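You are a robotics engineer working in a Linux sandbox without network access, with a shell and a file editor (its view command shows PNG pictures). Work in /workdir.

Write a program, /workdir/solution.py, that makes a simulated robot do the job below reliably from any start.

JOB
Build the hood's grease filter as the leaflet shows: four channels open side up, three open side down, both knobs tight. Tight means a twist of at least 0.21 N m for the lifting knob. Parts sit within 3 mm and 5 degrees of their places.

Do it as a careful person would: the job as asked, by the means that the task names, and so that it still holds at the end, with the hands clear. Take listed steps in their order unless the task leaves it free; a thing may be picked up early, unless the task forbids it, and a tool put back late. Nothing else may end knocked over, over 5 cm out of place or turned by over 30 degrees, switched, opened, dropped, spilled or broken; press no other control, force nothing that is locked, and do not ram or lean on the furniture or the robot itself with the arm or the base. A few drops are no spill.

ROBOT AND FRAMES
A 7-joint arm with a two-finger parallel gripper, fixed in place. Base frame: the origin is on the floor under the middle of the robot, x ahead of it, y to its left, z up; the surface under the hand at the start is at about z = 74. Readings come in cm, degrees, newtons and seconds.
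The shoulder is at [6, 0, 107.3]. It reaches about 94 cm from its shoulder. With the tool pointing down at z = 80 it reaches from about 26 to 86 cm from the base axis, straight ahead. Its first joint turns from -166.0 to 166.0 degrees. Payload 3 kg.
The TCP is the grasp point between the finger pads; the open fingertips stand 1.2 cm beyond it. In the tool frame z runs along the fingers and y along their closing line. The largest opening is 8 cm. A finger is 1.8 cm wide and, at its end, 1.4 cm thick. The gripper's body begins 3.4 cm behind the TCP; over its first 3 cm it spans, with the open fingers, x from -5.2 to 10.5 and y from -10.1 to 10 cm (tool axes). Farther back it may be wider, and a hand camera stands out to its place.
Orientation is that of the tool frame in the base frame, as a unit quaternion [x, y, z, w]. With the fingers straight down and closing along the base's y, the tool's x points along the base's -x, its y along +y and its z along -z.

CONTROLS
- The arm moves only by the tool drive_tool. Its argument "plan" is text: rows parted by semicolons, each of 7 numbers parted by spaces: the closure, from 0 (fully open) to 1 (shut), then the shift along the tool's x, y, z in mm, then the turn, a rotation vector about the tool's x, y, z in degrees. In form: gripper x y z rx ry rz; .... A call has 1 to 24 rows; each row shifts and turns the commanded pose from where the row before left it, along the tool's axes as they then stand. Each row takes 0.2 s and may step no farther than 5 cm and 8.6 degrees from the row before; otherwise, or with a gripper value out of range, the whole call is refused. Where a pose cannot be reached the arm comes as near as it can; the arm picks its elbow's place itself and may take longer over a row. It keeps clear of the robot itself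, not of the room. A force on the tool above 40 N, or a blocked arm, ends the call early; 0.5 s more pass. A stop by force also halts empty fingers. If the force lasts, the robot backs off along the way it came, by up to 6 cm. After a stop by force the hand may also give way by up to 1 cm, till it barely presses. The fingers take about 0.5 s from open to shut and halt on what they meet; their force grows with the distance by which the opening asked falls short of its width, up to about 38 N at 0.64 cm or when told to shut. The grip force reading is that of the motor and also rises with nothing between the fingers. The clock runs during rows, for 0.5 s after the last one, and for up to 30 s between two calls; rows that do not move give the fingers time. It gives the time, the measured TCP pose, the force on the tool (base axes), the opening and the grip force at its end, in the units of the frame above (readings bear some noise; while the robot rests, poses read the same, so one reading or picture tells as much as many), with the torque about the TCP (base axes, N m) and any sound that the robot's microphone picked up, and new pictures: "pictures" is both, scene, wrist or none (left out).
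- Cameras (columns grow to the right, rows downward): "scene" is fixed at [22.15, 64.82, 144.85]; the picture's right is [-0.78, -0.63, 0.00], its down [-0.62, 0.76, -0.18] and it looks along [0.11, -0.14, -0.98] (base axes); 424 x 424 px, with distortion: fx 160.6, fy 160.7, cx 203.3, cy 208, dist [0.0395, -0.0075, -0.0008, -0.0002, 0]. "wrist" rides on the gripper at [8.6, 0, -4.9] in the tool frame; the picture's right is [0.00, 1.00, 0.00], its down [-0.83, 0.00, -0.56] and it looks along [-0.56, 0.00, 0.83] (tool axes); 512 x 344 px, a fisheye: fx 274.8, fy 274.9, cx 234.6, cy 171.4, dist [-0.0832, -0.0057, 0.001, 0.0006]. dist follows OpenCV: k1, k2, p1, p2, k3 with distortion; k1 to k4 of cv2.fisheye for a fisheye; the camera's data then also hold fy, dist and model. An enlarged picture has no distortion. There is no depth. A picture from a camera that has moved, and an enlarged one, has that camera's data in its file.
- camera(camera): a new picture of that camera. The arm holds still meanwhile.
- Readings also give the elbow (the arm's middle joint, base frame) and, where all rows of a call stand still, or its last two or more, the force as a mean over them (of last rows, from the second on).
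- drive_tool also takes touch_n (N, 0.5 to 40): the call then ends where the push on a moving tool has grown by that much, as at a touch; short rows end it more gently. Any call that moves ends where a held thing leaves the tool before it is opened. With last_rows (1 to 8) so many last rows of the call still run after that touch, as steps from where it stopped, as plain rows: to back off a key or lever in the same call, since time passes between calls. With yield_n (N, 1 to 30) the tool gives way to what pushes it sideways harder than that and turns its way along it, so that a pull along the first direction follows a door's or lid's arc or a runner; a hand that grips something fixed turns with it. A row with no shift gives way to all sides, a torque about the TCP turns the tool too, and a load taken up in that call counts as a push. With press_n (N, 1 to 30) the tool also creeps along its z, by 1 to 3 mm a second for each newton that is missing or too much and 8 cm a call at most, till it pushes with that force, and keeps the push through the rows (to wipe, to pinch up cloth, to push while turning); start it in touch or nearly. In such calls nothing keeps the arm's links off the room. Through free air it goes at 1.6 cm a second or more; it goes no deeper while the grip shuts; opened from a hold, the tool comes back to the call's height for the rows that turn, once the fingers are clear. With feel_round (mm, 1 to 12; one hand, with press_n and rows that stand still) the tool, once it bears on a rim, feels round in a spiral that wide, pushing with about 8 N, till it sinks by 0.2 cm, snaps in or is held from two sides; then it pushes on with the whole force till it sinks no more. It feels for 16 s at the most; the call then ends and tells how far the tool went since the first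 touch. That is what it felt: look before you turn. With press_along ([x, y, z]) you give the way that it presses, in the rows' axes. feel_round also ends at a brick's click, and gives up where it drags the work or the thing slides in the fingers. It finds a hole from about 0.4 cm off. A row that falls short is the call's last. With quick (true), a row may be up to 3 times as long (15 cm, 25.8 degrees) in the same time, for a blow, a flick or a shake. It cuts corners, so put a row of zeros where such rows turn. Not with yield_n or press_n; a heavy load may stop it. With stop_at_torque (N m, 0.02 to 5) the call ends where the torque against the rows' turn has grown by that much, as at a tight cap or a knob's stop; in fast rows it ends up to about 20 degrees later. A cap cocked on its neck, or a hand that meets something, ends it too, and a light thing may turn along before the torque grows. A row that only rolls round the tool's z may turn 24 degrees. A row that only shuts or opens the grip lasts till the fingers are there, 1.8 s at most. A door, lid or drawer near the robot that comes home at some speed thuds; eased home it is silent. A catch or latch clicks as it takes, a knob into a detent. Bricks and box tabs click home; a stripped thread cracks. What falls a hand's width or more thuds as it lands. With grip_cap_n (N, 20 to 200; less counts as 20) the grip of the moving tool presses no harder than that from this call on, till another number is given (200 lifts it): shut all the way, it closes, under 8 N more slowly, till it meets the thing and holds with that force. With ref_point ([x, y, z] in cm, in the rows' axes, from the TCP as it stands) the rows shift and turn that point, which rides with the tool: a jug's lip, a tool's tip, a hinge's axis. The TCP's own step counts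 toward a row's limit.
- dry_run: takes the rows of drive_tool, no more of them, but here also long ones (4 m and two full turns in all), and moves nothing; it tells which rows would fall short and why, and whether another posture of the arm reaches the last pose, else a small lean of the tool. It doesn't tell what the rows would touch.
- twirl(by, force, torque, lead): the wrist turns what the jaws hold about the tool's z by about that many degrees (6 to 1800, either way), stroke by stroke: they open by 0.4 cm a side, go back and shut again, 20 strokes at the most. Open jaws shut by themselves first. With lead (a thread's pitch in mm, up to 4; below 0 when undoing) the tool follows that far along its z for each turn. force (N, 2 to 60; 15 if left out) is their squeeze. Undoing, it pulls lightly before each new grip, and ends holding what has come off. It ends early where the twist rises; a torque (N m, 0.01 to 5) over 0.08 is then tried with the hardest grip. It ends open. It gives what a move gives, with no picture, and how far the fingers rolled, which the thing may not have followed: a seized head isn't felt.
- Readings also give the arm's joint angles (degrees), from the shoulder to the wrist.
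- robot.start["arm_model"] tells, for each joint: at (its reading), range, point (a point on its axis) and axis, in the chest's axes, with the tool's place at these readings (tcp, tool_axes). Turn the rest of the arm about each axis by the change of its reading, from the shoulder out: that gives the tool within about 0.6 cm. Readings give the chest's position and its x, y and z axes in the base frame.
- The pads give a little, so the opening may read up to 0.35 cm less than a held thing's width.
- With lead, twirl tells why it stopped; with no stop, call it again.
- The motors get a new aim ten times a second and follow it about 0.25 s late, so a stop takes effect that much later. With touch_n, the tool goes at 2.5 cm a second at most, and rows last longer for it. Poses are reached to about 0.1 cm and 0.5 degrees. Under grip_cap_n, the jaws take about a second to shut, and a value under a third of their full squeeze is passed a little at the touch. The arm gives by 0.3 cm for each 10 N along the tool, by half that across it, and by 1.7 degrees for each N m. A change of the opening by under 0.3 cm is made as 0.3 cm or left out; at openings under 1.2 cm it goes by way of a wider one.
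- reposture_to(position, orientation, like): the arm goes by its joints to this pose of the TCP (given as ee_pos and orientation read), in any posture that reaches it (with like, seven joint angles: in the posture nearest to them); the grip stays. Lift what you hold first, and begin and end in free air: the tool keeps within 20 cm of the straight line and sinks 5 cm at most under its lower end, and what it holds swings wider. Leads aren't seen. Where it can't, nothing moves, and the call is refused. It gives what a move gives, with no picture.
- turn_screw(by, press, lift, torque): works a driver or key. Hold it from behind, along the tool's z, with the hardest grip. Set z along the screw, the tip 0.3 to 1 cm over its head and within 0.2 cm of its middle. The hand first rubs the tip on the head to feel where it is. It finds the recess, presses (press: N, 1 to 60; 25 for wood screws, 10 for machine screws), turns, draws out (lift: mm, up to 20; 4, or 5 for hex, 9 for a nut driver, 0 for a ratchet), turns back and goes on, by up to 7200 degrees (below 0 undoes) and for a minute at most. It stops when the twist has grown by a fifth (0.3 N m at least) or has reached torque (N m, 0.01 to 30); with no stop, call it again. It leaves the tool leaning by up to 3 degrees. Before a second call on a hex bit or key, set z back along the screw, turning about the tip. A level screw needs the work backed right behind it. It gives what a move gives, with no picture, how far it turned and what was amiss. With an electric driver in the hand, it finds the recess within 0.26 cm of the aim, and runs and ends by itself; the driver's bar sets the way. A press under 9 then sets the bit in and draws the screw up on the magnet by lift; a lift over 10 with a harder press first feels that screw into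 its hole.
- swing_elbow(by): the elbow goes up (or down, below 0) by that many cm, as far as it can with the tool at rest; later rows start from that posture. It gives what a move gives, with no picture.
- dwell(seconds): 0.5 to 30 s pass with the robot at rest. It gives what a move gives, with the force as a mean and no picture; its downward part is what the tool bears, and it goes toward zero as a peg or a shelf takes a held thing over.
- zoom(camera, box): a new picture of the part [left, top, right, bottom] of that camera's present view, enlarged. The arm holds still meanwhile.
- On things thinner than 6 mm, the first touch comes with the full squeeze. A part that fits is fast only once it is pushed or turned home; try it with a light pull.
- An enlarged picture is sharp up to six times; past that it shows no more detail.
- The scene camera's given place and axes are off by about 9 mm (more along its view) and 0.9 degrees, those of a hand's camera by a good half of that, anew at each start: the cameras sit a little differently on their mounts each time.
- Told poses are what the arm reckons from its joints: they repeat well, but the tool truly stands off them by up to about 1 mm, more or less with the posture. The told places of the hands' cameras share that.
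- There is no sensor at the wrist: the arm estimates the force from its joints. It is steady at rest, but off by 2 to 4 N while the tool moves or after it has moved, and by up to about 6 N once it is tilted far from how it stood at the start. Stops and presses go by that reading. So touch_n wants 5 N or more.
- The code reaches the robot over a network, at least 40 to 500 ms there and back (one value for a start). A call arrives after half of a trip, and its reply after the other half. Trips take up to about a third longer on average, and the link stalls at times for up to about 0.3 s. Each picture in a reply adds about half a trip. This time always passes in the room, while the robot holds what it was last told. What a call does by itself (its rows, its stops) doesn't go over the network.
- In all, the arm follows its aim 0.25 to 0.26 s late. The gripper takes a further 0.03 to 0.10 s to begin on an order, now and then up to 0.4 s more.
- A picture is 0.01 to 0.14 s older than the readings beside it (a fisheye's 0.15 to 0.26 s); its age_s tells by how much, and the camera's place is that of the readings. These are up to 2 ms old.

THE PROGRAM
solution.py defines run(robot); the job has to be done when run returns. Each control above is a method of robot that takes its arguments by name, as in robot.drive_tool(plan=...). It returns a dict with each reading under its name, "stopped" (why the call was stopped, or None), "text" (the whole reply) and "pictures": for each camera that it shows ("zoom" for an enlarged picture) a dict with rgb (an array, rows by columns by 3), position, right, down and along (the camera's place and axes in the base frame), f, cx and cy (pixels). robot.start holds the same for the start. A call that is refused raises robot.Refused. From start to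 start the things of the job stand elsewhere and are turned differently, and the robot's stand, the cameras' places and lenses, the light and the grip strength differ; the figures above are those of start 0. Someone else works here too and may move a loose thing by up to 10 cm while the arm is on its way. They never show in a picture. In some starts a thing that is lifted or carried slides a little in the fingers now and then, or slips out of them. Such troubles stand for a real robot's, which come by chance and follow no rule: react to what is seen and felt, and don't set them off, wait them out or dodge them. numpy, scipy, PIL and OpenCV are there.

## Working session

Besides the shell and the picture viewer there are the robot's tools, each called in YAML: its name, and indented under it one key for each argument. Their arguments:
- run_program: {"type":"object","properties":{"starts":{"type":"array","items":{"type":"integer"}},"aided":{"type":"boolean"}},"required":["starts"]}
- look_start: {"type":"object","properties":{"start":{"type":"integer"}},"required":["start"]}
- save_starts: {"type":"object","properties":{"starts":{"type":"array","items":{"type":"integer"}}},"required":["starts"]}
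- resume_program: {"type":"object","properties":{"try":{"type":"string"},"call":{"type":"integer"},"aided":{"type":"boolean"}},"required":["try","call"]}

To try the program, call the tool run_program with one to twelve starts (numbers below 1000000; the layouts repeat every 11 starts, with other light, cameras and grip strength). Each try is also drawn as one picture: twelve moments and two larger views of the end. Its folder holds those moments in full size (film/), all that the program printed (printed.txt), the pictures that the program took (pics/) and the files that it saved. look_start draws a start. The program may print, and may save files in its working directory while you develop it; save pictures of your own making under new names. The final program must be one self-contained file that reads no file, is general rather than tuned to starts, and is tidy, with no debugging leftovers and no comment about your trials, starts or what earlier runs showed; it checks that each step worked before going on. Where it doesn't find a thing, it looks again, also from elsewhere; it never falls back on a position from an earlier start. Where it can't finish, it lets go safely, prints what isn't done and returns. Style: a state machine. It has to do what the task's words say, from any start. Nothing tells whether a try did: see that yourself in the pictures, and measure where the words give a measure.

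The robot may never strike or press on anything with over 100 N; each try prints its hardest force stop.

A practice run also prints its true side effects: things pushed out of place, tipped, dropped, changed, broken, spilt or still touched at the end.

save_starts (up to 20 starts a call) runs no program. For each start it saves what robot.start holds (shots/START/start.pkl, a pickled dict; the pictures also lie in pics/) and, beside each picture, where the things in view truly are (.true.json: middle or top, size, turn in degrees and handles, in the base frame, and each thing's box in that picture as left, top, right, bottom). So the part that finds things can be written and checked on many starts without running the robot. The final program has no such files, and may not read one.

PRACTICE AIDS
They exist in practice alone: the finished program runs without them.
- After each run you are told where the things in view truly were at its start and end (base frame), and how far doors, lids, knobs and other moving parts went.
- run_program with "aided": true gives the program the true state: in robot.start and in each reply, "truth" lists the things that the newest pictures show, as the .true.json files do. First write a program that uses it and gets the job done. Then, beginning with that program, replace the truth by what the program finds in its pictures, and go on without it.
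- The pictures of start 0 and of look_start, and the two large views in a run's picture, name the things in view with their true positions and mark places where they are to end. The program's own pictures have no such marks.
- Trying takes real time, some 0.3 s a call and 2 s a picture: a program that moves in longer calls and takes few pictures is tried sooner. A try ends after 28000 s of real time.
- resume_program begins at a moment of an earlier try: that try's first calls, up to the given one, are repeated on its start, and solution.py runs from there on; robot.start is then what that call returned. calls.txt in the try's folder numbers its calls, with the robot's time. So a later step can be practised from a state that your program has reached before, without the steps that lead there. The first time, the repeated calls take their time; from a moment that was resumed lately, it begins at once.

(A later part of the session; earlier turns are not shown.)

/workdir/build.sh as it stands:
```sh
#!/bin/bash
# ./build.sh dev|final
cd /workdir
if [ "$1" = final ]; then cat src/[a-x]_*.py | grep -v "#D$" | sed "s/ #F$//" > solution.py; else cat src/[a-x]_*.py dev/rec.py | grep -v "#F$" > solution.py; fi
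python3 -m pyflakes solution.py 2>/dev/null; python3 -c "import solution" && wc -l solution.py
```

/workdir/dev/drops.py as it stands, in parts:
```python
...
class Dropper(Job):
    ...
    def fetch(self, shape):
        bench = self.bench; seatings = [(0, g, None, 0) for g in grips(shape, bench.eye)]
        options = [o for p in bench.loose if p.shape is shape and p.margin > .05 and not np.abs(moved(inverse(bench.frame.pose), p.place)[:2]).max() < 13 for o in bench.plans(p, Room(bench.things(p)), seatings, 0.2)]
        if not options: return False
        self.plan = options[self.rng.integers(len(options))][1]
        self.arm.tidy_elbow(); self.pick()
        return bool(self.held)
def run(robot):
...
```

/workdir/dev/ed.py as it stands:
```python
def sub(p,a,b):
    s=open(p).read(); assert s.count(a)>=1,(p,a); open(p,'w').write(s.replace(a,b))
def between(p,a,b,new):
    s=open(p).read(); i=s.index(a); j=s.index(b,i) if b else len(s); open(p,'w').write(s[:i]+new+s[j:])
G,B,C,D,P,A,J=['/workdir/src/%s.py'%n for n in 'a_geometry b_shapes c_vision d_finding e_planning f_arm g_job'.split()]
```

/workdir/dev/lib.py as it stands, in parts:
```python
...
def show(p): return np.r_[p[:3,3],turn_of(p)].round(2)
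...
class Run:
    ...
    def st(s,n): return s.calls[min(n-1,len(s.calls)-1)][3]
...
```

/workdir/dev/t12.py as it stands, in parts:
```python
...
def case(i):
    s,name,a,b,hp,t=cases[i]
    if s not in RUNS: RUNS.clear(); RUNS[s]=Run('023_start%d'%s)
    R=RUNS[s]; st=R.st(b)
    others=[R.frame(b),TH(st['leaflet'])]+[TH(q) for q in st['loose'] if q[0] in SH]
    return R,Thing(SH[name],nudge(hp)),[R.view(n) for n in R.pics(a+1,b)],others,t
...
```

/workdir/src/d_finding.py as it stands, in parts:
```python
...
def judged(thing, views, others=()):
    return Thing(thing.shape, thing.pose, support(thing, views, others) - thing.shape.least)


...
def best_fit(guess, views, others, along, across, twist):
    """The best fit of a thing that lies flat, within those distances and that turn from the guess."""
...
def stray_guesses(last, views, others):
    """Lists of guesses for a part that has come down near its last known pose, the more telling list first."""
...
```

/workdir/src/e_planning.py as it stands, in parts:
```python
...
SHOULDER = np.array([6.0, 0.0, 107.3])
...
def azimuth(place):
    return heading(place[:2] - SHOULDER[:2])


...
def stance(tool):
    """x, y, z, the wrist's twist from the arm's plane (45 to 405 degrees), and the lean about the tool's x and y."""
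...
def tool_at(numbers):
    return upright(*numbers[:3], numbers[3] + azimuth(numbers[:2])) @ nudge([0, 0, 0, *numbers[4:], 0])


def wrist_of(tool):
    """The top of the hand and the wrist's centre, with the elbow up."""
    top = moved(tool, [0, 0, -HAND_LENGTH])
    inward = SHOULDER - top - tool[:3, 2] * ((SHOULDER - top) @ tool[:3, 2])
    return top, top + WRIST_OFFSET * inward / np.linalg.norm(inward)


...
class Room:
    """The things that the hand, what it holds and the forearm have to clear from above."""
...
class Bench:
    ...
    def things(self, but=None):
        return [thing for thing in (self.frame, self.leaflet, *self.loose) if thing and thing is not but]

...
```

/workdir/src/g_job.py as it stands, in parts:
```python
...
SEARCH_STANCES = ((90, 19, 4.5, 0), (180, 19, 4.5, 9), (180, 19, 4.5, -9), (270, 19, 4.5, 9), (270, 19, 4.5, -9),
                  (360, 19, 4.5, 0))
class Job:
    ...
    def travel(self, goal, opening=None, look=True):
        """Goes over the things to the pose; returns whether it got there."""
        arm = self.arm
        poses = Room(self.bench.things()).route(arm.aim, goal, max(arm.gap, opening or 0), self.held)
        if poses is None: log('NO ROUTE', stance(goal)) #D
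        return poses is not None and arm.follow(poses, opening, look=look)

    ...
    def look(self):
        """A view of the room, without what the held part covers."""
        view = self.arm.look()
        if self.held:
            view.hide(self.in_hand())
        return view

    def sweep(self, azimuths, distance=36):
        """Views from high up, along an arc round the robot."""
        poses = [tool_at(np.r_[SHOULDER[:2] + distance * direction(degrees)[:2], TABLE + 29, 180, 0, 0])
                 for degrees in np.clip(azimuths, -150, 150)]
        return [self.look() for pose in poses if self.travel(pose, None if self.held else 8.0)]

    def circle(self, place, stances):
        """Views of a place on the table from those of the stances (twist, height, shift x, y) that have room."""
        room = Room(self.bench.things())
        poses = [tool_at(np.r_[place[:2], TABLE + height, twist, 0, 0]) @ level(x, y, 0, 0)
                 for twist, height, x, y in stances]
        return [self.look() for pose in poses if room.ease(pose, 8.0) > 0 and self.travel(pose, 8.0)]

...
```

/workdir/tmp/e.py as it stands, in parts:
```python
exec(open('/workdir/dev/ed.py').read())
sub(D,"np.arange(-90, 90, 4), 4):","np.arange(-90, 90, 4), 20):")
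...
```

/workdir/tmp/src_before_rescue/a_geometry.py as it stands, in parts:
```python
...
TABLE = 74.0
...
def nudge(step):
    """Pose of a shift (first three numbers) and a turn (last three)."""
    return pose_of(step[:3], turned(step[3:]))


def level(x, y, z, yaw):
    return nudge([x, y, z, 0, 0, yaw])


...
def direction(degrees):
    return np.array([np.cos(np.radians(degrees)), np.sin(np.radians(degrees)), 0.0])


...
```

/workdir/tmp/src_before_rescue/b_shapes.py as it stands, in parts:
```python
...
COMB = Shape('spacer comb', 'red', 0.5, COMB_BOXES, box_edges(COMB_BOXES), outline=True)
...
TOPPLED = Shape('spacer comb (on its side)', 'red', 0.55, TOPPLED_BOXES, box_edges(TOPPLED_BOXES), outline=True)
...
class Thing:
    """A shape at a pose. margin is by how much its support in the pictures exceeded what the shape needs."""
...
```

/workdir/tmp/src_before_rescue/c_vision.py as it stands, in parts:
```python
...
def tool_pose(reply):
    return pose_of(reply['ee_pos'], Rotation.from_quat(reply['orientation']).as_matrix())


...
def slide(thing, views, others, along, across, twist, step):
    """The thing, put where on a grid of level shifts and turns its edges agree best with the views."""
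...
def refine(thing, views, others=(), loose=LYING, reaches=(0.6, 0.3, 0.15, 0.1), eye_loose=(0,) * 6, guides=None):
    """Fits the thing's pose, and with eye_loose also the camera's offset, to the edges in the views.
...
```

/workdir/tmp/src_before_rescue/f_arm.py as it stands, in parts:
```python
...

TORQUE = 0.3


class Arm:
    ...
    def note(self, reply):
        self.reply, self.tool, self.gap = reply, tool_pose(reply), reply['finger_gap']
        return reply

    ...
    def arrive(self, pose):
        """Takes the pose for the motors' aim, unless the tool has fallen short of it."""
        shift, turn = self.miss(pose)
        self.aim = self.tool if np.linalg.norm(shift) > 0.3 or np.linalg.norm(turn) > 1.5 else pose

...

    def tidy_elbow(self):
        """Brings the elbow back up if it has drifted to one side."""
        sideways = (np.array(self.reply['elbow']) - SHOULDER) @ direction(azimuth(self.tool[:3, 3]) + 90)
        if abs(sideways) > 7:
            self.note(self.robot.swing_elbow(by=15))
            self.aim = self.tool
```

View /workdir/tmp/a.png

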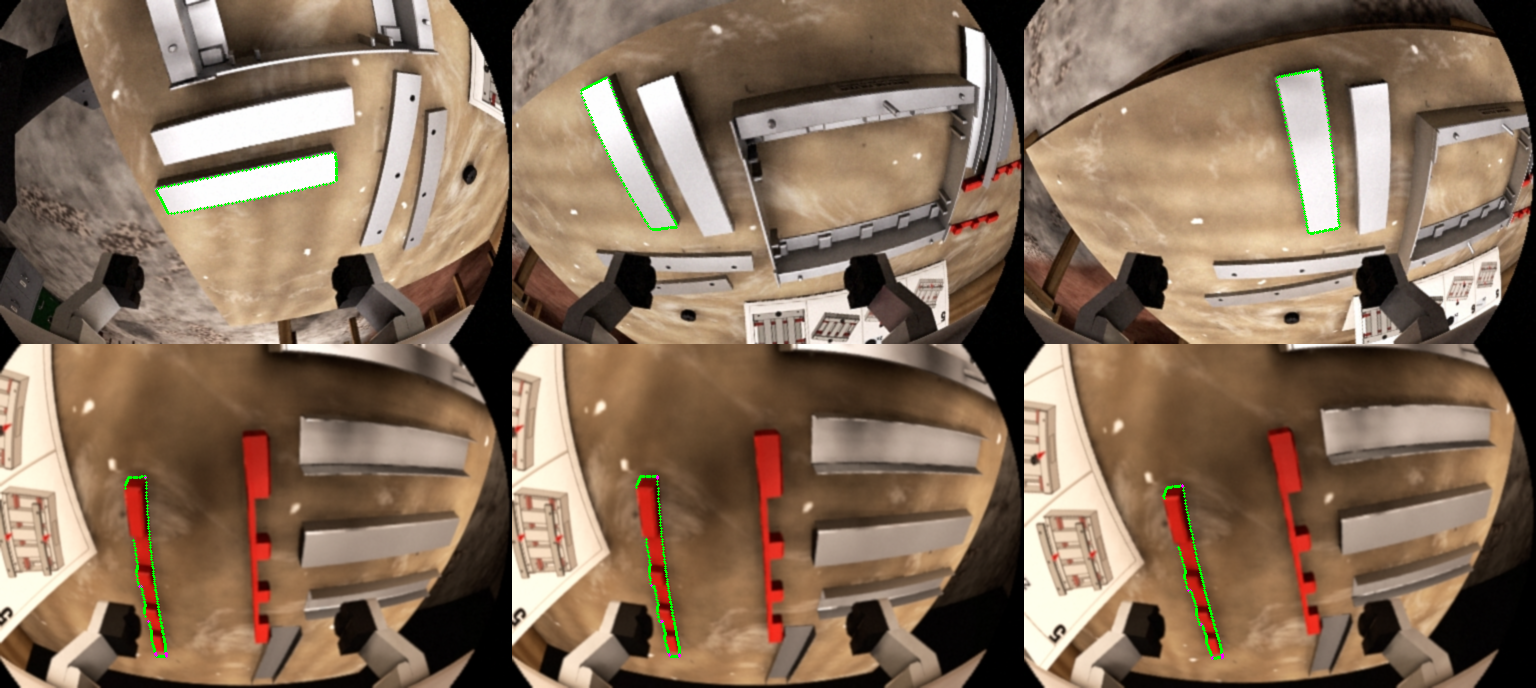

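```bash
cd /workdir && cat > tmp/k.py <<'EOF'
import sys
__name__='x'
exec(open('/workdir/dev/t12.py').read())
R,last,views,others,t=case(21)
print([show(v.tool) for v in views])
for guesses in stray_guesses(last,views,others):
    for g in guesses:
        f=refine(g, views, others, (1, 1, 1, 20, 20, 5), (0.5, 0.3, 0.15)); f=judged(slide(f, views, others, 1.5, 0, 0, 0.05), views, others)
        print(f.shape.name[-5:],show(g.pose),show(f.pose),round(f.margin,2))
print([show(o.pose) for o in others if o.shape is COMB])
for sh,yaw in ((TOPPLED,-82),(TOPPLED,98),(COMB,98)):
    f=best_fit(Thing(sh,level(56.8,51.1,74,yaw)),views,others,2,1.5,5); print(show(f.pose),f.margin)
EOF
python3 tmp/k.py
```

```text
[array([  59.77,   41.98,   87.29,  131.27, -123.  ,    0.18]), array([  59.73,   42.09,   87.32,  130.66, -123.64,    0.18]), array([  60.34,   41.66,   88.14,  122.15, -132.05,    0.18]), array([  57.05,   41.32,   93.  , -164.85,   71.99,   -0.36]), array([  57.92,   42.86,   92.92, -171.2 ,   55.21,   -0.  ])]
 comb [ 60.53  50.77  81.34   0.75   0.53 -94.91] [ 60.59  50.5   81.17  -3.06  10.   -96.59] -0.37
 comb [ 67.67  54.58  75.58  16.07 -21.67 -91.36] [ 67.96  55.46  73.86   5.11  -5.04 -92.82] 0.35
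side) [ 67.67  54.58  75.58  16.07 -21.67 -91.36] [ 68.31  54.97  74.36  36.16 -38.23 -86.89] -0.08
side) [ 67.8   56.66  75.48 -21.38 -15.86  85.73] [ 68.6   59.4   74.16 -42.26 -37.94  81.16] -0.25
 comb [ 67.47  52.04  76.19  20.86 -17.09 -91.15] [ 67.88  55.32  74.18   8.23  -4.8  -92.3 ] 0.23
side) [ 67.47  51.9   76.19  20.86 -17.09 -91.15] [ 68.21  54.99  74.64  39.01 -35.91 -87.22] -0.1
side) [ 67.43  51.    76.14 -16.88 -20.6   85.94] [ 68.12  52.62  74.63 -28.85 -35.39  81.5 ] -0.23
 comb [ 67.57  54.86  75.67  13.87  -5.23 -92.19] [ 67.92  55.35  73.95   3.53  -3.33 -92.94] 0.34
side) [ 67.57  54.86  75.67  13.87  -5.23 -92.19] [ 67.23  54.86  75.54   1.46   3.58 -91.72] -0.18
side) [ 67.42  50.55  75.24  -5.17 -13.7   86.93] [67.09 50.26 75.52  2.53 -3.67 87.61] -0.34
 comb [ 68.02  57.33  74.72   2.06 -16.34 -93.45] [ 68.34  58.26  73.19   8.95 -15.8  -92.91] 0.29
side) [ 67.79  54.67  75.12   2.06 -16.34 -93.45] [ 67.3   55.15  75.41  -0.54   0.21 -92.83] -0.16
side) [ 67.93  56.29  74.88 -16.03  -2.02  85.48] [ 68.53  57.33  74.7  -18.54  -9.04  85.12] 0.07
 comb [ 67.67  54.58  75.5   -0.    -0.   -93.48] [ 67.93  55.4   73.92   3.    -3.1  -92.94] 0.36
side) [ 67.6   53.39  75.5   -0.    -0.   -93.48] [ 67.3   55.1   74.88 -18.79  20.57 -90.48] -0.01
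side) [67.46 51.15 75.5   0.    0.   86.52] [67.28 52.28 74.16 27.51 30.4  82.7 ] -0.23
 comb [ 67.64  53.03  75.83   8.25 -28.47 -93.5 ] [ 67.95  55.17  73.86   4.92  -8.53 -93.22] 0.28
side) [ 67.68  53.32  75.77   8.25 -28.47 -93.5 ] [ 67.88  54.14  75.27  18.56 -34.48 -90.86] -0.2
side) [ 68.32  57.97  74.83 -27.76  -8.04  83.02] [ 68.73  59.28  74.16 -23.66  -6.15  82.8 ] -0.06
 comb [ 67.15  47.32  76.27  25.49 -12.08 -89.38] [ 67.47  51.05  75.45  21.88  -9.89 -89.7 ] 0.02
side) [ 67.15  47.17  76.25  25.49 -12.08 -89.38] [ 67.69  47.63  74.9   45.92 -21.92 -87.77] -0.3
side) [ 67.04  54.57  77.35 -12.02 -25.37  87.41] [ 67.01  54.79  77.72 -10.7  -37.34  88.03] -0.31
 comb [ 67.39  54.    75.91 -11.59   7.43 -91.96] [ 67.95  55.48  73.79   3.33  -2.9  -92.9 ] 0.36
side) [ 67.41  54.45  75.89 -11.59   7.43 -91.96] [ 67.38  55.83  74.49 -22.98  23.98 -90.25] -0.05
side) [67.41 54.6  75.88  7.35 11.46 87.28] [67.06 54.66 75.71 39.28 40.26 80.13] -0.11
[array([68.32, 55.49, 74.  ,  0.  ,  0.  , 86.36])]
[ 56.26  51.02  74.     0.     0.   -81.45] 0.04829503047758621
[57.36 51.19 74.    0.    0.   98.56] 0.1862519648206239
[56.92 51.03 74.    0.    0.   98.42] 0.1632141168735609
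```

```bash
cd /workdir && grep -n "REACH\|STOP" runs/023_start*/log.txt | cut -c1-260 | head -30; cat > tmp/k.py <<'EOF'
exec(open('/workdir/dev/lib.py').read())
R=Run('023_start2')
for n in range(112,130):
    r=R.r(n); print(n,R.calls[n-1][0],len(R.calls[n-1][1].get('plan','').split(';')),stance(tool_pose(r)).round(0),r['joint angles'],r['elbow'],r['time_s'])
print(R.r(121)['text'])
print([ (j['range']) for j in R.start['arm_model']['joints']] if 'joints' in R.start['arm_model'] else R.start['arm_model'])
EOF
python3 tmp/k.py
```

```text
runs/023_start0/log.txt:38:132 REACH out of reach, approached as far as the arm can: row 12 (row 12: joint 1 at its end (1 is at the shoulder); short by 3.3 cm and 1.0 degrees)
runs/023_start0/log.txt:40:133 REACH out of reach, approached as far as the arm can: row 1 (row 1: joint 1 at its end (1 is at the shoulder); short by 3.9 cm and 1.0 degrees)
runs/023_start0/log.txt:41:134 REACH out of reach, approached as far as the arm can: row 1 (row 1: joint 1 at its end (1 is at the shoulder); short by 3.6 cm and 1.0 degrees)
runs/023_start0/log.txt:42:135 REACH out of reach, approached as far as the arm can: row 1 (row 1: joint 1 at its end (1 is at the shoulder); short by 3.6 cm and 1.0 degrees)
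runs/023_start0/log.txt:43:136 REACH out of reach, approached as far as the arm can: row 1 (row 1: joint 1 at its end (1 is at the shoulder); short by 3.6 cm and 1.0 degrees)
runs/023_start0/log.txt:44:137 REACH out of reach, approached as far as the arm can: row 1 (row 1: joint 1 at its end (1 is at the shoulder); short by 3.6 cm and 1.0 degrees)
runs/023_start0/log.txt:45:138 REACH out of reach, approached as far as the arm can: row 1 (row 1: joint 1 at its end (1 is at the shoulder); short by 3.6 cm and 1.0 degrees)
runs/023_start0/log.txt:46:139 REACH out of reach, approached as far as the arm can: row 1 (row 1: joint 1 at its end (1 is at the shoulder); short by 3.6 cm and 1.0 degrees)
runs/023_start0/log.txt:47:140 REACH out of reach, approached as far as the arm can: row 1 (row 1: joint 1 at its end (1 is at the shoulder); short by 3.6 cm and 1.0 degrees)
runs/023_start0/log.txt:48:141 REACH out of reach, approached as far as the arm can: row 1 (row 1: joint 1 at its end (1 is at the shoulder); short by 3.6 cm and 1.0 degrees)
runs/023_start0/log.txt:52:146 REACH out of reach, approached as far as the arm can: row 1 (row 1: joint 1, 2 at its end (1 is at the shoulder); short by 0.5 cm and 3.0 degrees)
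runs/023_start0/log.txt:54:148 REACH out of reach, approached as far as the arm can: row 4 (row 4: joint 1, 2 at its end (1 is at the shoulder); short by 0.9 cm and 4.0 degrees)
runs/023_start0/log.txt:55:149 REACH out of reach, approached as far as the arm can: row 1 (row 1: joint 1, 2 at its end (1 is at the shoulder); short by 1.4 cm and 8.0 degrees)
runs/023_start0/log.txt:56:150 REACH out of reach, approached as far as the arm can: row 1 (row 1: joint 1, 2 at its end (1 is at the shoulder); short by 1.4 cm and 8.0 degrees)
runs/023_start0/log.txt:57:151 REACH out of reach, approached as far as the arm can: row 1 (row 1: joint 1, 2 at its end (1 is at the shoulder); short by 1.4 cm and 8.0 degrees)
runs/023_start0/log.txt:58:152 REACH out of reach, approached as far as the arm can: row 1 (row 1: joint 1, 2 at its end (1 is at the shoulder); short by 1.4 cm and 8.0 degrees)
runs/023_start0/log.txt:59:153 REACH out of reach, approached as far as the arm can: row 1 (row 1: joint 1, 2 at its end (1 is at the shoulder); short by 1.4 cm and 8.0 degrees)
runs/023_start0/log.txt:60:154 REACH out of reach, approached as far as the arm can: row 1 (row 1: joint 1, 2 at its end (1 is at the shoulder); short by 1.4 cm and 8.0 degrees)
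runs/023_start0/log.txt:61:155 REACH out of reach, approached as far as the arm can: row 1 (row 1: joint 1, 2 at its end (1 is at the shoulder); short by 1.4 cm and 8.0 degrees)
runs/023_start0/log.txt:62:156 REACH out of reach, approached as far as the arm can: row 1 (row 1: joint 1, 2 at its end (1 is at the shoulder); short by 1.4 cm and 8.0 degrees)
runs/023_start10/log.txt:70:119 STOP drive_tool stopped in row 4: the held thing left the tool; the commanded pose is now the measured one
runs/023_start2/log.txt:25:94 REACH out of reach, approached as far as the arm can: row 21 (row 21: joint 1 at its end (1 is at the shoulder); short by 2.7 cm and 3.0 degrees)
runs/023_start2/log.txt:27:96 REACH out of reach, approached as far as the arm can: row 1 (row 1: joint 1 at its end (1 is at the shoulder); short by 4.2 cm and 5.0 degrees)
runs/023_start2/log.txt:28:97 REACH out of reach, approached as far as the arm can: row 1 (row 1: joint 1 at its end (1 is at the shoulder); short by 3.8 cm and 4.0 degrees)
runs/023_start2/log.txt:29:98 REACH out of reach, approached as far as the arm can: row 1 (row 1: joint 1 at its end (1 is at the shoulder); short by 3.8 cm and 4.0 degrees)
runs/023_start2/log.txt:30:99 REACH out of reach, approached as far as the arm can: row 1 (row 1: joint 1 at its end (1 is at the shoulder); short by 3.8 cm and 4.0 degrees)
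runs/023_start2/log.txt:31:100 REACH out of reach, approached as far as the arm can: row 1 (row 1: joint 1 at its end (1 is at the shoulder); short by 3.8 cm and 4.0 degrees)
runs/023_start2/log.txt:32:101 REACH out of reach, approached as far as the arm can: row 1 (row 1: joint 1 at its end (1 is at the shoulder); short by 3.8 cm and 4.0 degrees)
runs/023_start2/log.txt:33:102 REACH out of reach, approached as far as the arm can: row 1 (row 1: joint 1 at its end (1 is at the shoulder); short by 3.8 cm and 4.0 degrees)
runs/023_start2/log.txt:34:103 REACH out of reach, approached as far as the arm can: row 1 (row 1: joint 1 at its end (1 is at the shoulder); short by 3.8 cm and 4.0 degrees)
112 drive_tool 4 [ 60.  42.  79. 243.  -0.   0.] [163.8, -99.2, -91.0, 88.9, -99.3, 89.1, -27.5] [38.21, -0.8, 102.09] 308.0
113 drive_tool 4 [ 60.  42.  79. 243.  -0.   0.] [163.8, -99.2, -91.0, 88.9, -99.3, 89.1, -27.5] [38.21, -0.8, 102.09] 308.9
114 drive_tool 4 [ 60.  42.  79. 243.  -0.   0.] [163.8, -99.2, -91.0, 88.9, -99.3, 89.1, -27.5] [38.21, -0.8, 102.09] 309.8
115 drive_tool 18 [ 60.  42.  77. 242.  -0.   0.] [163.7, -99.4, -94.0, 88.4, -99.5, 86.1, -27.1] [38.09, -0.8, 101.5] 312.9
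116 drive_tool 4 [ 60.  42.  77. 242.   0.   0.] [163.8, -99.4, -94.0, 88.4, -99.5, 86.2, -27.1] [38.1, -0.81, 101.6] 314.6
117 drive_tool 3 [ 60.  42.  78. 242.   0.   0.] [163.8, -95.1, -95.9, 88.9, -95.1, 84.4, -26.7] [38.39, -0.9, 103.59] 315.8
118 drive_tool 5 [ 60.  42.  84. 242.   0.   0.] [163.5, -86.0, -96.5, 90.5, -86.2, 83.9, -26.4] [38.59, -1.1, 108.6] 317.5
119 drive_tool 4 [ 60.  42.  84. 242.   0.   0.] [163.5, -86.0, -96.5, 90.5, -86.2, 83.9, -26.4] [38.59, -1.1, 108.6] 319.3
120 drive_tool 4 [ 60.  42.  87. 242.   0.   0.] [163.3, -83.9, -94.6, 90.6, -84.1, 85.7, -26.5] [38.5, -1.19, 110.01] 320.8
121 drive_tool 24 [ 60.  42.  87. 236.  -0.   0.] [163.6, -90.2, -88.9, 90.1, -90.3, 91.1, -19.9] [38.59, -1.0, 107.3] 322.4
122 drive_tool 2 [ 60.  42.  87. 236.  -0.   0.] [163.6, -90.2, -88.9, 90.1, -90.3, 91.1, -19.9] [38.59, -1.0, 107.3] 323.5
123 drive_tool 13 [ 60.  42.  87. 235.  -0.   0.] [163.8, -88.6, -90.3, 90.1, -88.6, 89.7, -19.4] [38.62, -0.9, 108.01] 324.4
124 drive_tool 10 [ 60.  42.  88. 228.   0.   0.] [163.6, -85.1, -92.3, 89.4, -85.1, 87.8, -12.8] [38.58, -0.97, 109.59] 325.6
125 drive_tool 10 [ 57.  41.  93. 274.   0.   0.] [160.4, -82.5, -87.9, 96.2, -82.5, 91.1, -56.0] [38.21, -2.81, 111.7] 328.4
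126 drive_tool 16 [ 58.  43.  93. 285.   0.  -0.] [163.7, -79.5, -90.8, 91.9, -79.6, 88.8, -68.9] [38.2, -0.8, 112.92] 329.6
127 swing_elbow 1 [ 58.  43.  93. 285.   0.   0.] [163.6, -78.4, -91.8, 92.1, -78.5, 87.7, -68.9] [38.09, -0.79, 113.41] 331.8
128 drive_tool 24 [ 42. -28.  84. 308.  -0.  -0.] [54.9, -80.4, -95.6, 139.0, -87.8, 79.3, -76.9] [-5.28, -30.29, 111.79] 337.3
129 drive_tool 4 [ 42. -28.  84. 308.  -0.  -0.] [54.9, -80.4, -95.6, 139.0, -87.8, 79.3, -76.9] [-5.28, -30.29, 111.79] 338.9
time_s: 322.4
ee_pos: [59.77, 41.98, 87.29]
orientation: [0.73, -0.684, 0.001, 0.001]
wrist_force: [1.7, 0.8, 0.6]
moment: [0.06, 0.29, 0.0]
finger_gap: 8.0
grasp_force: 0.0
joint angles: [163.6, -90.2, -88.9, 90.1, -90.3, 91.1, -19.9]
elbow: [38.59, -1.0, 107.3]
out of reach, approached as far as the arm can: row 2 (row 2: joint 1 at its end (1 is at the shoulder); short by 0.7 cm and 6.0 degrees)
joints allow a turn about the tool's z of: [130.0, -180.0]
chest position: [-0.01, -0.0, 107.3]
chest axes: [[1.0, 0.0, 0.0], [0.0, 1.0, 0.0], [0.0, 0.0, 1.0]]
{'at': [6.28, -19.23, 0.24, 140.8, 0.09, 58.41, 6.48], 'range': [[-164.0, 164.0], [-99.0, 99.0], [-164.0, 164.0], [6.0, 174.0], [-164.0, 164.0], [-33.0, 179.0], [-209.0, 119.0]], 'point': [[6.0, 0.0, 0.0], [6.0, 0.0, 0.0], [-4.35, -1.14, 29.84], [3.39, -0.25, 32.55], [40.19, 3.92, 19.48], [40.19, 3.92, 19.48], [48.94, 4.91, 8.78]], 'axis': [[0.0, 0.0, 1.0], [-0.1093, 0.994, 0.0], [-0.3274, -0.036, 0.9442], [-0.1132, 0.9936, -0.0014], [0.8466, 0.0958, -0.5236], [-0.1124, 0.9937, 0.0], [0.0004, 0.0001, -1.0]], 'slides': [False, False, False, False, False, False, False], 'tcp': [48.94, 4.91, -1.22], 'tool_axes': [[-1.0, 0.0004, -0.0004], [0.0004, 1.0, 0.0001], [0.0004, 0.0001, -1.0]]}
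```

```bash
cd /workdir && cat > tmp/k.py <<'EOF'
exec(open('/workdir/dev/lib.py').read())
def side(r): return (np.array(r['elbow'])-SHOULDER)@direction(azimuth(np.array(r['ee_pos']))+90)
R=Run('023_start2'); last=None
for n in range(1,100):
    r=R.r(n); s=side(r)
    if last is None or abs(s-last)>2 or R.calls[n-1][0]!='drive_tool': print(n,R.calls[n-1][0],len(R.calls[n-1][1].get('plan','').split(';')),stance(tool_pose(r)).round(0)[:4],r['joint angles'],round(s,1),r['elbow'][2],R.st(n)['state'][-3:]); last=s
for name in ['018_start%d'%k for k in range(24,33)]:
    R=Run(name); S=np.array([side(c[2]) for c in R.calls]); print(name,S.min().round(0),S.max().round(0),min(c[2]['elbow'][2] for c in R.calls),sum(c[0]=='swing_elbow' for c in R.calls))
EOF
python3 tmp/k.py
```

```text
1 drive_tool 9 [ 40. -11. 103. 180.] [-7.9, -31.3, -10.5, 155.3, -6.7, 55.7, 5.3] -3.2 138.52 ['find_frame', 'sweep', 'travel']
2 drive_tool 8 [ 42.   4. 103. 180.] [7.4, -30.9, -0.9, 155.5, -0.6, 55.4, 0.4] -0.2 138.7 ['find_frame', 'sweep', 'travel']
3 drive_tool 8 [ 37.  19. 103. 180.] [22.9, -31.2, 8.6, 155.5, 5.5, 55.4, -4.5] 2.6 138.59 ['find_frame', 'sweep', 'travel']
5 drive_tool 9 [ 47.   9.  93. 192.] [11.0, -8.6, 1.8, 152.4, 0.3, 36.1, -12.6] 0.2 139.8 ['calibrate', 'circle', 'travel']
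13 drive_tool 24 [ 45.   5.  98. 277.] [-6.6, -18.7, 13.7, 153.7, 5.9, 44.7, -101.2] 2.4 139.8 ['survey', 'sweep', 'travel']
15 drive_tool 7 [ 39. -15. 103. 180.] [-40.3, -31.9, 15.7, 155.5, 10.2, 56.0, -8.4] 4.9 138.32 ['survey', 'sweep', 'travel']
16 drive_tool 8 [ 42.   0. 103. 180.] [-24.3, -33.5, 24.6, 155.0, 15.9, 57.3, -12.8] 7.8 137.8 ['survey', 'sweep', 'travel']
17 drive_tool 8 [ 38.  16. 103. 180.] [-7.8, -36.3, 33.0, 154.7, 22.1, 58.7, -17.6] 11.0 136.89 ['survey', 'sweep', 'travel']
18 drive_tool 8 [ 29.  28. 103. 180.] [9.1, -39.6, 40.4, 154.1, 27.9, 61.2, -22.4] 14.1 135.69 ['survey', 'sweep', 'travel']
19 drive_tool 8 [ 15.  35. 103. 180.] [26.3, -44.3, 47.2, 153.4, 34.5, 64.6, -27.6] 17.7 133.8 ['survey', 'sweep', 'travel']
20 swing_elbow 1 [ 15.  35. 103. 180.] [61.4, -31.5, 14.1, 155.3, 8.7, 55.7, -6.7] 4.3 138.42 ['fetch']
21 drive_tool 19 [ 61.  55.  84. 219.] [42.7, 59.9, 4.0, 59.4, -3.7, 60.6, -37.8] -0.7 116.0 ['fetch', 'pick', 'travel']
33 drive_tool 23 [57. 55. 93. 87.] [58.8, 47.1, -17.7, 70.5, 14.2, 64.5, 86.9] 3.4 122.98 ['drop', 'circle', 'travel']
34 drive_tool 16 [ 51.  55.  93. 173.] [53.0, 37.2, -2.7, 85.4, 1.9, 57.6, 6.3] 0.6 127.49 ['drop', 'circle', 'travel']
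36 drive_tool 16 [ 57.  42.  93. 274.] [30.2, 28.7, 10.7, 100.3, -6.7, 51.7, -89.5] -2.2 131.09 ['drop', 'circle', 'travel']
38 drive_tool 24 [ 48.  -6.  86. 277.] [-6.9, 2.3, -1.7, 152.7, 0.2, 25.0, -96.9] 0.0 138.49 ['fetch', 'pick', 'travel']
42 drive_tool 15 [ 42. -28.  79. 248.] [-21.1, 19.5, -13.7, 144.7, 15.0, 16.9, -78.4] 3.3 134.39 ['fetch', 'pick']
49 drive_tool 4 [ 42. -28.  87. 248.] [-17.1, 6.3, -19.8, 146.4, 4.2, 27.7, -70.5] 1.3 137.82 ['drop']
52 drive_tool 15 [ 44. -18.  93. 167.] [-3.8, -8.6, -22.2, 151.5, -4.9, 36.7, 16.1] -1.9 139.68 ['drop', 'circle', 'travel']
54 drive_tool 16 [ 32. -26.  93. 277.] [-3.3, -22.8, -45.8, 160.0, -25.6, 39.3, -78.7] -9.0 138.71 ['drop', 'circle', 'travel']
55 drive_tool 9 [ 46. -37.  93. 275.] [5.6, 16.5, -48.5, 126.8, 18.3, 43.7, -107.5] 6.4 136.11 ['drop', 'circle', 'travel']
56 drive_tool 16 [ 46. -31.  93. 360.] [-0.8, 5.2, -36.8, 136.6, 5.1, 39.4, -183.7] 1.7 138.19 ['drop', 'circle', 'travel']
68 drive_tool 23 [57. 55. 93. 87.] [68.4, 50.4, -32.9, 70.3, 27.3, 66.5, 81.1] 6.3 122.1 ['drop', 'circle', 'travel']
69 drive_tool 16 [ 51.  55.  93. 172.] [65.5, 38.5, -18.7, 85.6, 13.5, 58.1, 0.2] 4.1 127.19 ['drop', 'circle', 'travel']
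71 drive_tool 16 [ 57.  42.  93. 274.] [44.6, 28.3, -5.6, 100.4, 3.0, 51.3, -95.4] 1.1 131.2 ['drop', 'circle', 'travel']
72 drive_tool 16 [ 64.  55.  93. 360.] [39.0, 60.7, 9.9, 44.7, -8.8, 75.3, -177.1] -1.0 115.71 ['drop', 'circle', 'travel']
73 drive_tool 24 [ 57.  14.  88. 280.] [28.9, 14.9, -13.7, 131.0, 6.0, 34.6, -104.5] 1.9 135.81 ['fetch', 'pick', 'travel']
74 drive_tool 24 [ 52. -24.  84. 208.] [13.3, 24.0, -38.4, 132.7, 29.3, 31.4, -48.1] 8.4 133.59 ['fetch', 'pick', 'travel']
87 drive_tool 21 [ 54. -20.  93.  85.] [48.9, 23.6, -72.0, 131.1, 32.0, 45.7, 72.4] 11.8 135.22 ['drop', 'circle', 'travel']
88 drive_tool 16 [ 52. -14.  93. 169.] [49.6, 3.9, -66.1, 140.2, 5.4, 38.2, 7.0] 2.0 138.59 ['drop', 'circle', 'travel']
90 drive_tool 16 [ 42. -24.  93. 276.] [37.0, -18.6, -73.2, 148.5, -28.0, 40.4, -75.8] -10.0 138.01 ['drop', 'circle', 'travel']
91 drive_tool 9 [ 58. -32.  93. 274.] [96.0, -34.9, -122.5, 111.4, -36.5, 54.0, -70.9] -12.9 130.7 ['drop', 'circle', 'travel']
92 drive_tool 16 [ 56. -26.  93. 360.] [83.5, -41.9, -105.4, 120.4, -49.7, 57.9, -147.4] -18.4 129.28 ['drop', 'circle', 'travel']
93 swing_elbow 1 [ 56. -26.  93. 360.] [129.1, -14.5, -156.3, 123.7, -8.5, 43.2, -174.1] -2.9 136.0 ['fetch']
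94 drive_tool 24 [ 60.  42.  85. 242.] [163.8, -92.0, -89.9, 89.8, -92.1, 90.3, -26.7] -20.8 106.19 ['fetch', 'pick', 'travel']
018_start24 -4.0 18.0 109.39 1
018_start25 -8.0 8.0 109.29 1
018_start26 -11.0 11.0 112.29 1
018_start27 -13.0 18.0 111.1 0
018_start28 -15.0 7.0 128.21 1
018_start29 -6.0 16.0 110.11 0
018_start30 -7.0 13.0 116.02 1
018_start31 -11.0 19.0 109.4 3
018_start32 -15.0 22.0 111.51 1
```

```bash
cd /workdir && cat > tmp/k.py <<'EOF'
exec(open('/workdir/dev/lib.py').read())
for name in ['018_start%d'%k for k in range(24,33)]:
    R=Run(name); Q=np.array([c[2]['joint angles'] for c in R.calls]); print(name,Q.min(0).round(0),Q.max(0).round(0)); print('    j3',Q[::12,2].round(0).astype(int).tolist())
EOF
python3 tmp/k.py
python3 - <<'EOF'
exec(open('/workdir/dev/ed.py').read())
between(A,"    def tidy_elbow(self):",None,'''    def twisted(self):
        """Whether the elbow has drifted to one side, which takes the first joint towards its stop."""
        return abs(self.reply['joint angles'][2]) > 35

    def untwist(self, pose):
        """Goes to a lookout pose by the joints, with the elbow straight up."""
        self.note(self.robot.reposture_to(position=list(pose[:3, 3]), like=[azimuth(pose[:3, 3]), *LOOKOUT_JOINTS],
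                                          orientation=list(Rotation.from_matrix(pose[:3, :3]).as_quat())))
        self.arrive(pose)
''')
sub(A,"TORQUE = 0.3\n","TORQUE = 0.3\nLOOKOUT_JOINTS = (-31, 0, 155, 0, 55, 0)\n")
sub(P,'''def wrist_of(tool):''','''def lookout(degrees, distance=36):
    """A pose high up and near the robot, at that azimuth."""
    return tool_at(np.r_[SHOULDER[:2] + distance * direction(np.clip(degrees, -140, 140))[:2], TABLE + 29, 180, 0, 0])


def wrist_of(tool):''')
between(J,"    def sweep(self","    def circle(self",'''    def untwist(self):
        """Straightens the arm, high over the table, if its elbow has drifted."""
        if self.arm.twisted():
            pose = lookout(azimuth(self.arm.tool[:3, 3]))
            if self.travel(pose, look=False) and self.arm.tool[2, 3] > TABLE + 22:
                self.arm.untwist(pose)

    def sweep(self, azimuths, distance=36):
        """Views from high up, along an arc round the robot."""
        self.untwist()
        return [self.look() for degrees in azimuths if self.travel(lookout(degrees, distance), None if self.held else 8.0)]

''')
sub(J,"        self.arm.tidy_elbow()\n","        self.untwist()\n")
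sub(J,"        room = Room(self.bench.things())\n        poses = [tool_at","        self.untwist()\n        room = Room(self.bench.things())\n        poses = [tool_at")
sub('/workdir/dev/drops.py',"self.arm.tidy_elbow()","self.untwist()")
EOF
cat > tmp/sn.py <<'EOF'
job.held=None
print(arm.reply['joint angles'])
job.untwist()
for c in CALLS: print(c[0],c[2]['text'])
job.stray=Thing(COMB,nudge([60.53,50.77,81.34,0.75,0.53,-94.91]))
bench.loose=[p for p in bench.loose]
job.circle(job.stray.place,SEARCH_STANCES)
print(arm.reply['joint angles'])
EOF
python3 dev/mk.py 023_start2 126 tmp/sn.py
```

```text
018_start24 [ -44.  -44.  -45.   50.  -17.    3. -179.] [ 69.  72.  47. 164.  47.  65.  95.]
    j3 [-10, 15, -10, -3, 14, -1, 12, -8, 5, 5, 4, -13, -10, -9, -10, -37, -16, -9, -17, -8, -19, -28, -36, -22, -45, -4, -14, 4]
018_start25 [   3.  -34.  -24.   53.  -36.    1. -180.] [ 98.  74.  39. 169.  19.  68. 119.]
    j3 [-17, -11, 9, 2, 0, 34, 5, 6, -2, 19, 9, 32, 20, 3, 17, 14, 6, 20, 12, 29, 30, 29, 0, 10, 35, 7, -15, -19, 17]
018_start26 [   7.  -35.  -96.   60.  -31.    5. -184.] [159.  67.  24. 160.  42.  59. 119.]
    j3 [-4, -39, 7, 2, -6, 6, 5, -2, -2, 2, -18, 6, -14, -22, -4, -10, -5, -6, -6, -18, -1, 20, -14, -6, 4, 20, -20, 10]
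018_start27 [   5.  -38.  -69.   58.  -26.    3. -179.] [151.  70.  32. 174.  86.  62. 120.]
    j3 [-17, 4, -37, -41, -25, -18, -36, -20, -22, 5, -19, 0, -3, -2, 16, 3, -8, -5, -5, 2, -1, -6, -4, -17, -23, 1, -26, -36, -24, -2, -22, -2, -66, -66, -66, -66, -66, -66, -66, -66, -66, -66, -63, -63, -64, -64, -64, -64, -64, -64, -63, -63, -64, -63, -63, -63, -63, -63, -63, -63, -63, -63, -63, -63, -62, -62, -62, -62, -62, -62, -62, -62, -62, -62, -62, -62, -62, -62, -62, -62, -62, -62, -62, -62, -62, -63, -63, -62, -62, -62, -63, -63, -63, -63, -63, -63, -63, -63, -63, -63, -63, -63, -63, -64, -64, -64, -64, -64, -65, -65, -65, -65, -65, -65, -65, -65, -65, -65, -65, -65, -65, -65, -65, -65, -65, -65, -65, -66, -66, -67, -67, -67, -67, -67, -67, -67, -67, -67, -67, -67, -67, -67, -67, -67, -67, -67, -67, -67, -67, -67, -67, -67, -67, -67, -67, -67, -66, -66, -66, -66, -66, -66, -65, -65, -65, -65, -65, -65]
018_start28 [ -24.  -41.  -42.  113.  -30.    3. -180.] [ 62.  36.  23. 166. 108.  62.  99.]
    j3 [-42, -24, -22, -15, -19, -16, -8, 13, -5, -7, 3, -24, -6, 3, -9, -4, 5]
018_start29 [ -28.  -42.  -63.   56.  -21.    2. -168.] [122.  70.  48. 163.  57.  63. 119.]
    j3 [-10, 40, -22, -26, -26, 1, -19, -21, 6, -7, -2, -22, 14, -13, -30, -5, -14, -6, -13, -8, -12, -27, -8, -22, -20, -32, -16, 9, 13]
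018_start30 [ -42.  -38.  -41.   74.  -36.    2. -180.] [ 68.  61.  38. 165.  38.  61. 119.]
    j3 [-20, -1, -17, -1, 0, 2, 3, 26, 4, 26, 13, 8, 12, -3, 14, 1, 8, -3, 3, 6, 12, 6, -16, 6, 7, 4, -38, -28, 1, -3]
018_start31 [ -46.  -46.  -30.   52.  -41.    2. -174.] [ 59.  74.  49. 163.  36.  66. 116.]
    j3 [-10, 21, 17, 16, 4, 18, 36, 39, 19, 22, 2, 15, 32, 6, 15, 0, 10, 5, 11, 6, 5, 7, 32, -10, 37, 2, 0, -4, -21]
018_start32 [ -68.  -47.  -82.   57.  -46.    2. -183.] [161.  69. 140. 174.  88.  66. 121.]
    j3 [-27, -2, 14, -12, -11, 5, -9, 13, -1, -7, 3, -3, 23, 8, 0, 1, 2, 22, 13, 9, 13, 16, 111, 33, 40, 41, 42, 36, -8, 20, 22, 25, 29, 32, 36, 38, 39, 42, 44, 50, -22, -6, -70, -71, -71, -71, -71, -71, -71, -71, -71, -71, -71, -71, -71, -71, -71, -71, -71, -71, -71, -71, -71, -71, -71, -71, -71, -71, -71, -71, -71, -71, -71, -71, -71, -71, -71, -71, -71, -71, -71, -71, -71, -71, -71, -67, -67, -67, -67, -67, -67, -67, -67, -67, -67, -67, -67, -67, -67, -67, -67, -67, -67, -67, -67, -67, -67, -67, -67, -67, -67, -67, -67, -68, -68, -68, -69, -69, -72, -74, -76, -76, -75, -74, -71, -67, -70, -70, -70, -70, -71, -72, -74, -76, -78, -79, -80, -81, -82, -81, -81, -80, -79, -78, -78, -78, -71, -71, -71, -71, -71, -71, -71, -71, -71, -71, -71, -71, -71, -70, -70]
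['fetch'] 0 None [57.92, 42.86, 92.92]
```

resume_program:
  try: "023_start2"
  call: 126
  aided: true

```text
start 2: the program crashed; ended at 330 s after 0 calls; force stops 0; side effects: none; picture: runs/025_start2/film.png
truly, at the start (base frame, cm): filter frame middle [46.7, 19.4, 77.2], turned 7.0 degrees; baffle channel middle [45.9, 37.7, 74.8], turned -83.0 degrees; baffle channel middle [45.5, -5.5, 74.8], turned 93.0 degrees; baffle channel middle [41.4, 55.3, 74.8], turned -84.0 degrees; baffle channel middle [52.3, 71.3, 74.8], turned 0.0 degrees; baffle channel middle [44.4, 1.5, 74.8], turned 87.0 degrees; baffle channel middle [44.2, 46.6, 74.8], turned 97.0 degrees; baffle channel middle [43.8, -16.6, 74.8], turned 92.0 degrees; spacer comb middle [60.4, 51.7, 74.8], turned -95.0 degrees; end rail middle [60.1, -9.2, 74.4], turned -92.0 degrees; spacer comb middle [67.8, 55.2, 74.8], turned 87.0 degrees; end rail middle [72.4, -6.8, 74.4], turned -70.0 degrees; lifting knob middle [42.0, -27.7, 74.9], turned -63.0 degrees; lifting knob middle [52.0, -24.0, 74.9], turned 121.0 degrees
truly, at the end (base frame, cm): filter frame middle [46.7, 19.4, 77.2], turned 7.0 degrees; baffle channel middle [45.9, 37.7, 74.8], turned -83.0 degrees; baffle channel middle [45.5, -5.5, 74.8], turned 93.0 degrees; baffle channel middle [41.4, 55.3, 74.8], turned -84.0 degrees; baffle channel middle [52.2, 71.3, 74.8], turned -1.0 degrees; baffle channel middle [44.4, 1.5, 74.8], turned 87.0 degrees; baffle channel middle [44.2, 46.6, 74.8], turned 97.0 degrees; baffle channel middle [43.8, -16.6, 74.8], turned 92.0 degrees; spacer comb middle [56.8, 51.1, 74.7], turned -82.0 degrees; end rail middle [60.1, -9.2, 74.4], turned -92.0 degrees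; spacer comb middle [67.8, 55.2, 74.8], turned 87.0 degrees; lifting knob middle [41.9, -27.7, 74.9], turned -63.0 degrees; lifting knob middle [52.0, -24.0, 74.9], turned 121.0 degrees; leaflet middle [84.2, 30.3, 87.3], turned -84.0 degrees
Traceback (most recent call last):
  File "solution.py", line 1663, in run
    bench.frame,bench.leaflet,bench.loose,bench.filled,job.held=TH(ST['frame']),TH(ST['leaflet']),[TH(t) for t in ST['loose']],[seat(t) for t in ST['filled']],TH(ST['held']); bench.widen()
                                                                                                   ~~^^^
  File "solution.py", line 1658, in <lambda>
    SH={s.name:s for s in (FRAME,LEAFLET,TROUGH,CAP,COMB,RAIL,KNOB,TOPPLED)}; TH=lambda t: t and Thing(SH[t[0]],t[1],t[2] if len(t)>2 else .2)
                                                                                                       ~~^^^^^^
KeyError: 'x'
```

```bash
cd /workdir && sed -i "s/\[TH(t) for t in ST\['loose'\]\]/[TH(t) for t in ST['loose'] if t[0] in SH]/" dev/mk.py && python3 dev/mk.py 023_start2 126 tmp/sn.py
```

```text
['fetch'] 0 None [57.92, 42.86, 92.92]
```

resume_program:
  try: "023_start2"
  call: 126
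  aided: true

```text
start 2: the program ran to its end; ended at 356 s after 7 calls; force stops 0; side effects: none; picture: runs/026_start2/film.png
truly, at the start (base frame, cm): filter frame middle [46.7, 19.4, 77.2], turned 7.0 degrees; baffle channel middle [45.9, 37.7, 74.8], turned -83.0 degrees; baffle channel middle [45.5, -5.5, 74.8], turned 93.0 degrees; baffle channel middle [41.4, 55.3, 74.8], turned -84.0 degrees; baffle channel middle [52.3, 71.3, 74.8], turned 0.0 degrees; baffle channel middle [44.4, 1.5, 74.8], turned 87.0 degrees; baffle channel middle [44.2, 46.6, 74.8], turned 97.0 degrees; baffle channel middle [43.8, -16.6, 74.8], turned 92.0 degrees; spacer comb middle [60.4, 51.7, 74.8], turned -95.0 degrees; end rail middle [60.1, -9.2, 74.4], turned -92.0 degrees; spacer comb middle [67.8, 55.2, 74.8], turned 87.0 degrees; end rail middle [72.4, -6.8, 74.4], turned -70.0 degrees; lifting knob middle [42.0, -27.7, 74.9], turned -63.0 degrees; lifting knob middle [52.0, -24.0, 74.9], turned 121.0 degrees
truly, at the end (base frame, cm): filter frame middle [46.7, 19.4, 77.2], turned 7.0 degrees; baffle channel middle [45.9, 37.7, 74.8], turned -83.0 degrees; baffle channel middle [45.5, -5.5, 74.8], turned 93.0 degrees; baffle channel middle [41.4, 55.3, 74.8], turned -84.0 degrees; baffle channel middle [52.2, 71.3, 74.8], turned -1.0 degrees; baffle channel middle [44.4, 1.5, 74.8], turned 87.0 degrees; baffle channel middle [44.2, 46.6, 74.8], turned 97.0 degrees; baffle channel middle [43.8, -16.6, 74.8], turned 92.0 degrees; spacer comb middle [56.8, 51.1, 74.7], turned -82.0 degrees; end rail middle [60.1, -9.2, 74.4], turned -92.0 degrees; spacer comb middle [67.8, 55.2, 74.8], turned 87.0 degrees; end rail middle [72.4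, -6.8, 74.4], turned -70.0 degrees; lifting knob middle [41.9, -27.7, 74.9], turned -63.0 degrees; leaflet middle [84.2, 30.3, 87.3], turned -84.0 degrees
[163.7, -79.5, -90.8, 91.9, -79.6, 88.8, -68.9]
drive_tool time_s: 334.0
ee_pos: [33.69, 22.99, 102.94]
orientation: [-0.338, 0.941, 0.001, -0.001]
wrist_force: [1.5, 0.5, -0.4]
mean force: [1.18, 0.42, -0.21]
moment: [0.06, 0.34, -0.11]
finger_gap: 8.0
grasp_force: 0.1
joint angles: [113.2, -73.1, -62.0, 149.8, -57.6, 88.5, 47.3]
elbow: [24.2, -23.89, 120.2]
joints allow a turn about the tool's z of: [140.0, -260.0]
chest position: [-0.01, -0.0, 107.3]
chest axes: [[1.0, 0.0, 0.0], [0.0, 1.0, 0.0], [0.0, 0.0, 1.0]]
reposture_to time_s: 337.0
ee_pos: [33.77, 22.94, 103.02]
orientation: [-0.339, 0.941, -0.001, 0.0]
wrist_force: [1.4, 0.5, 0.9]
moment: [-0.06, 0.33, -0.06]
finger_gap: 8.0
grasp_force: 0.2
joint angles: [39.5, -30.8, 0.1, 155.3, 0.0, 55.6, 0.0]
elbow: [-1.0, -5.78, 138.7]
chest position: [-0.01, -0.0, 107.3]
chest axes: [[1.0, 0.0, 0.0], [0.0, 1.0, 0.0], [0.0, 0.0, 1.0]]
[24.7, 63.2, 39.6, 49.1, -35.6, 76.9, -168.7]
```

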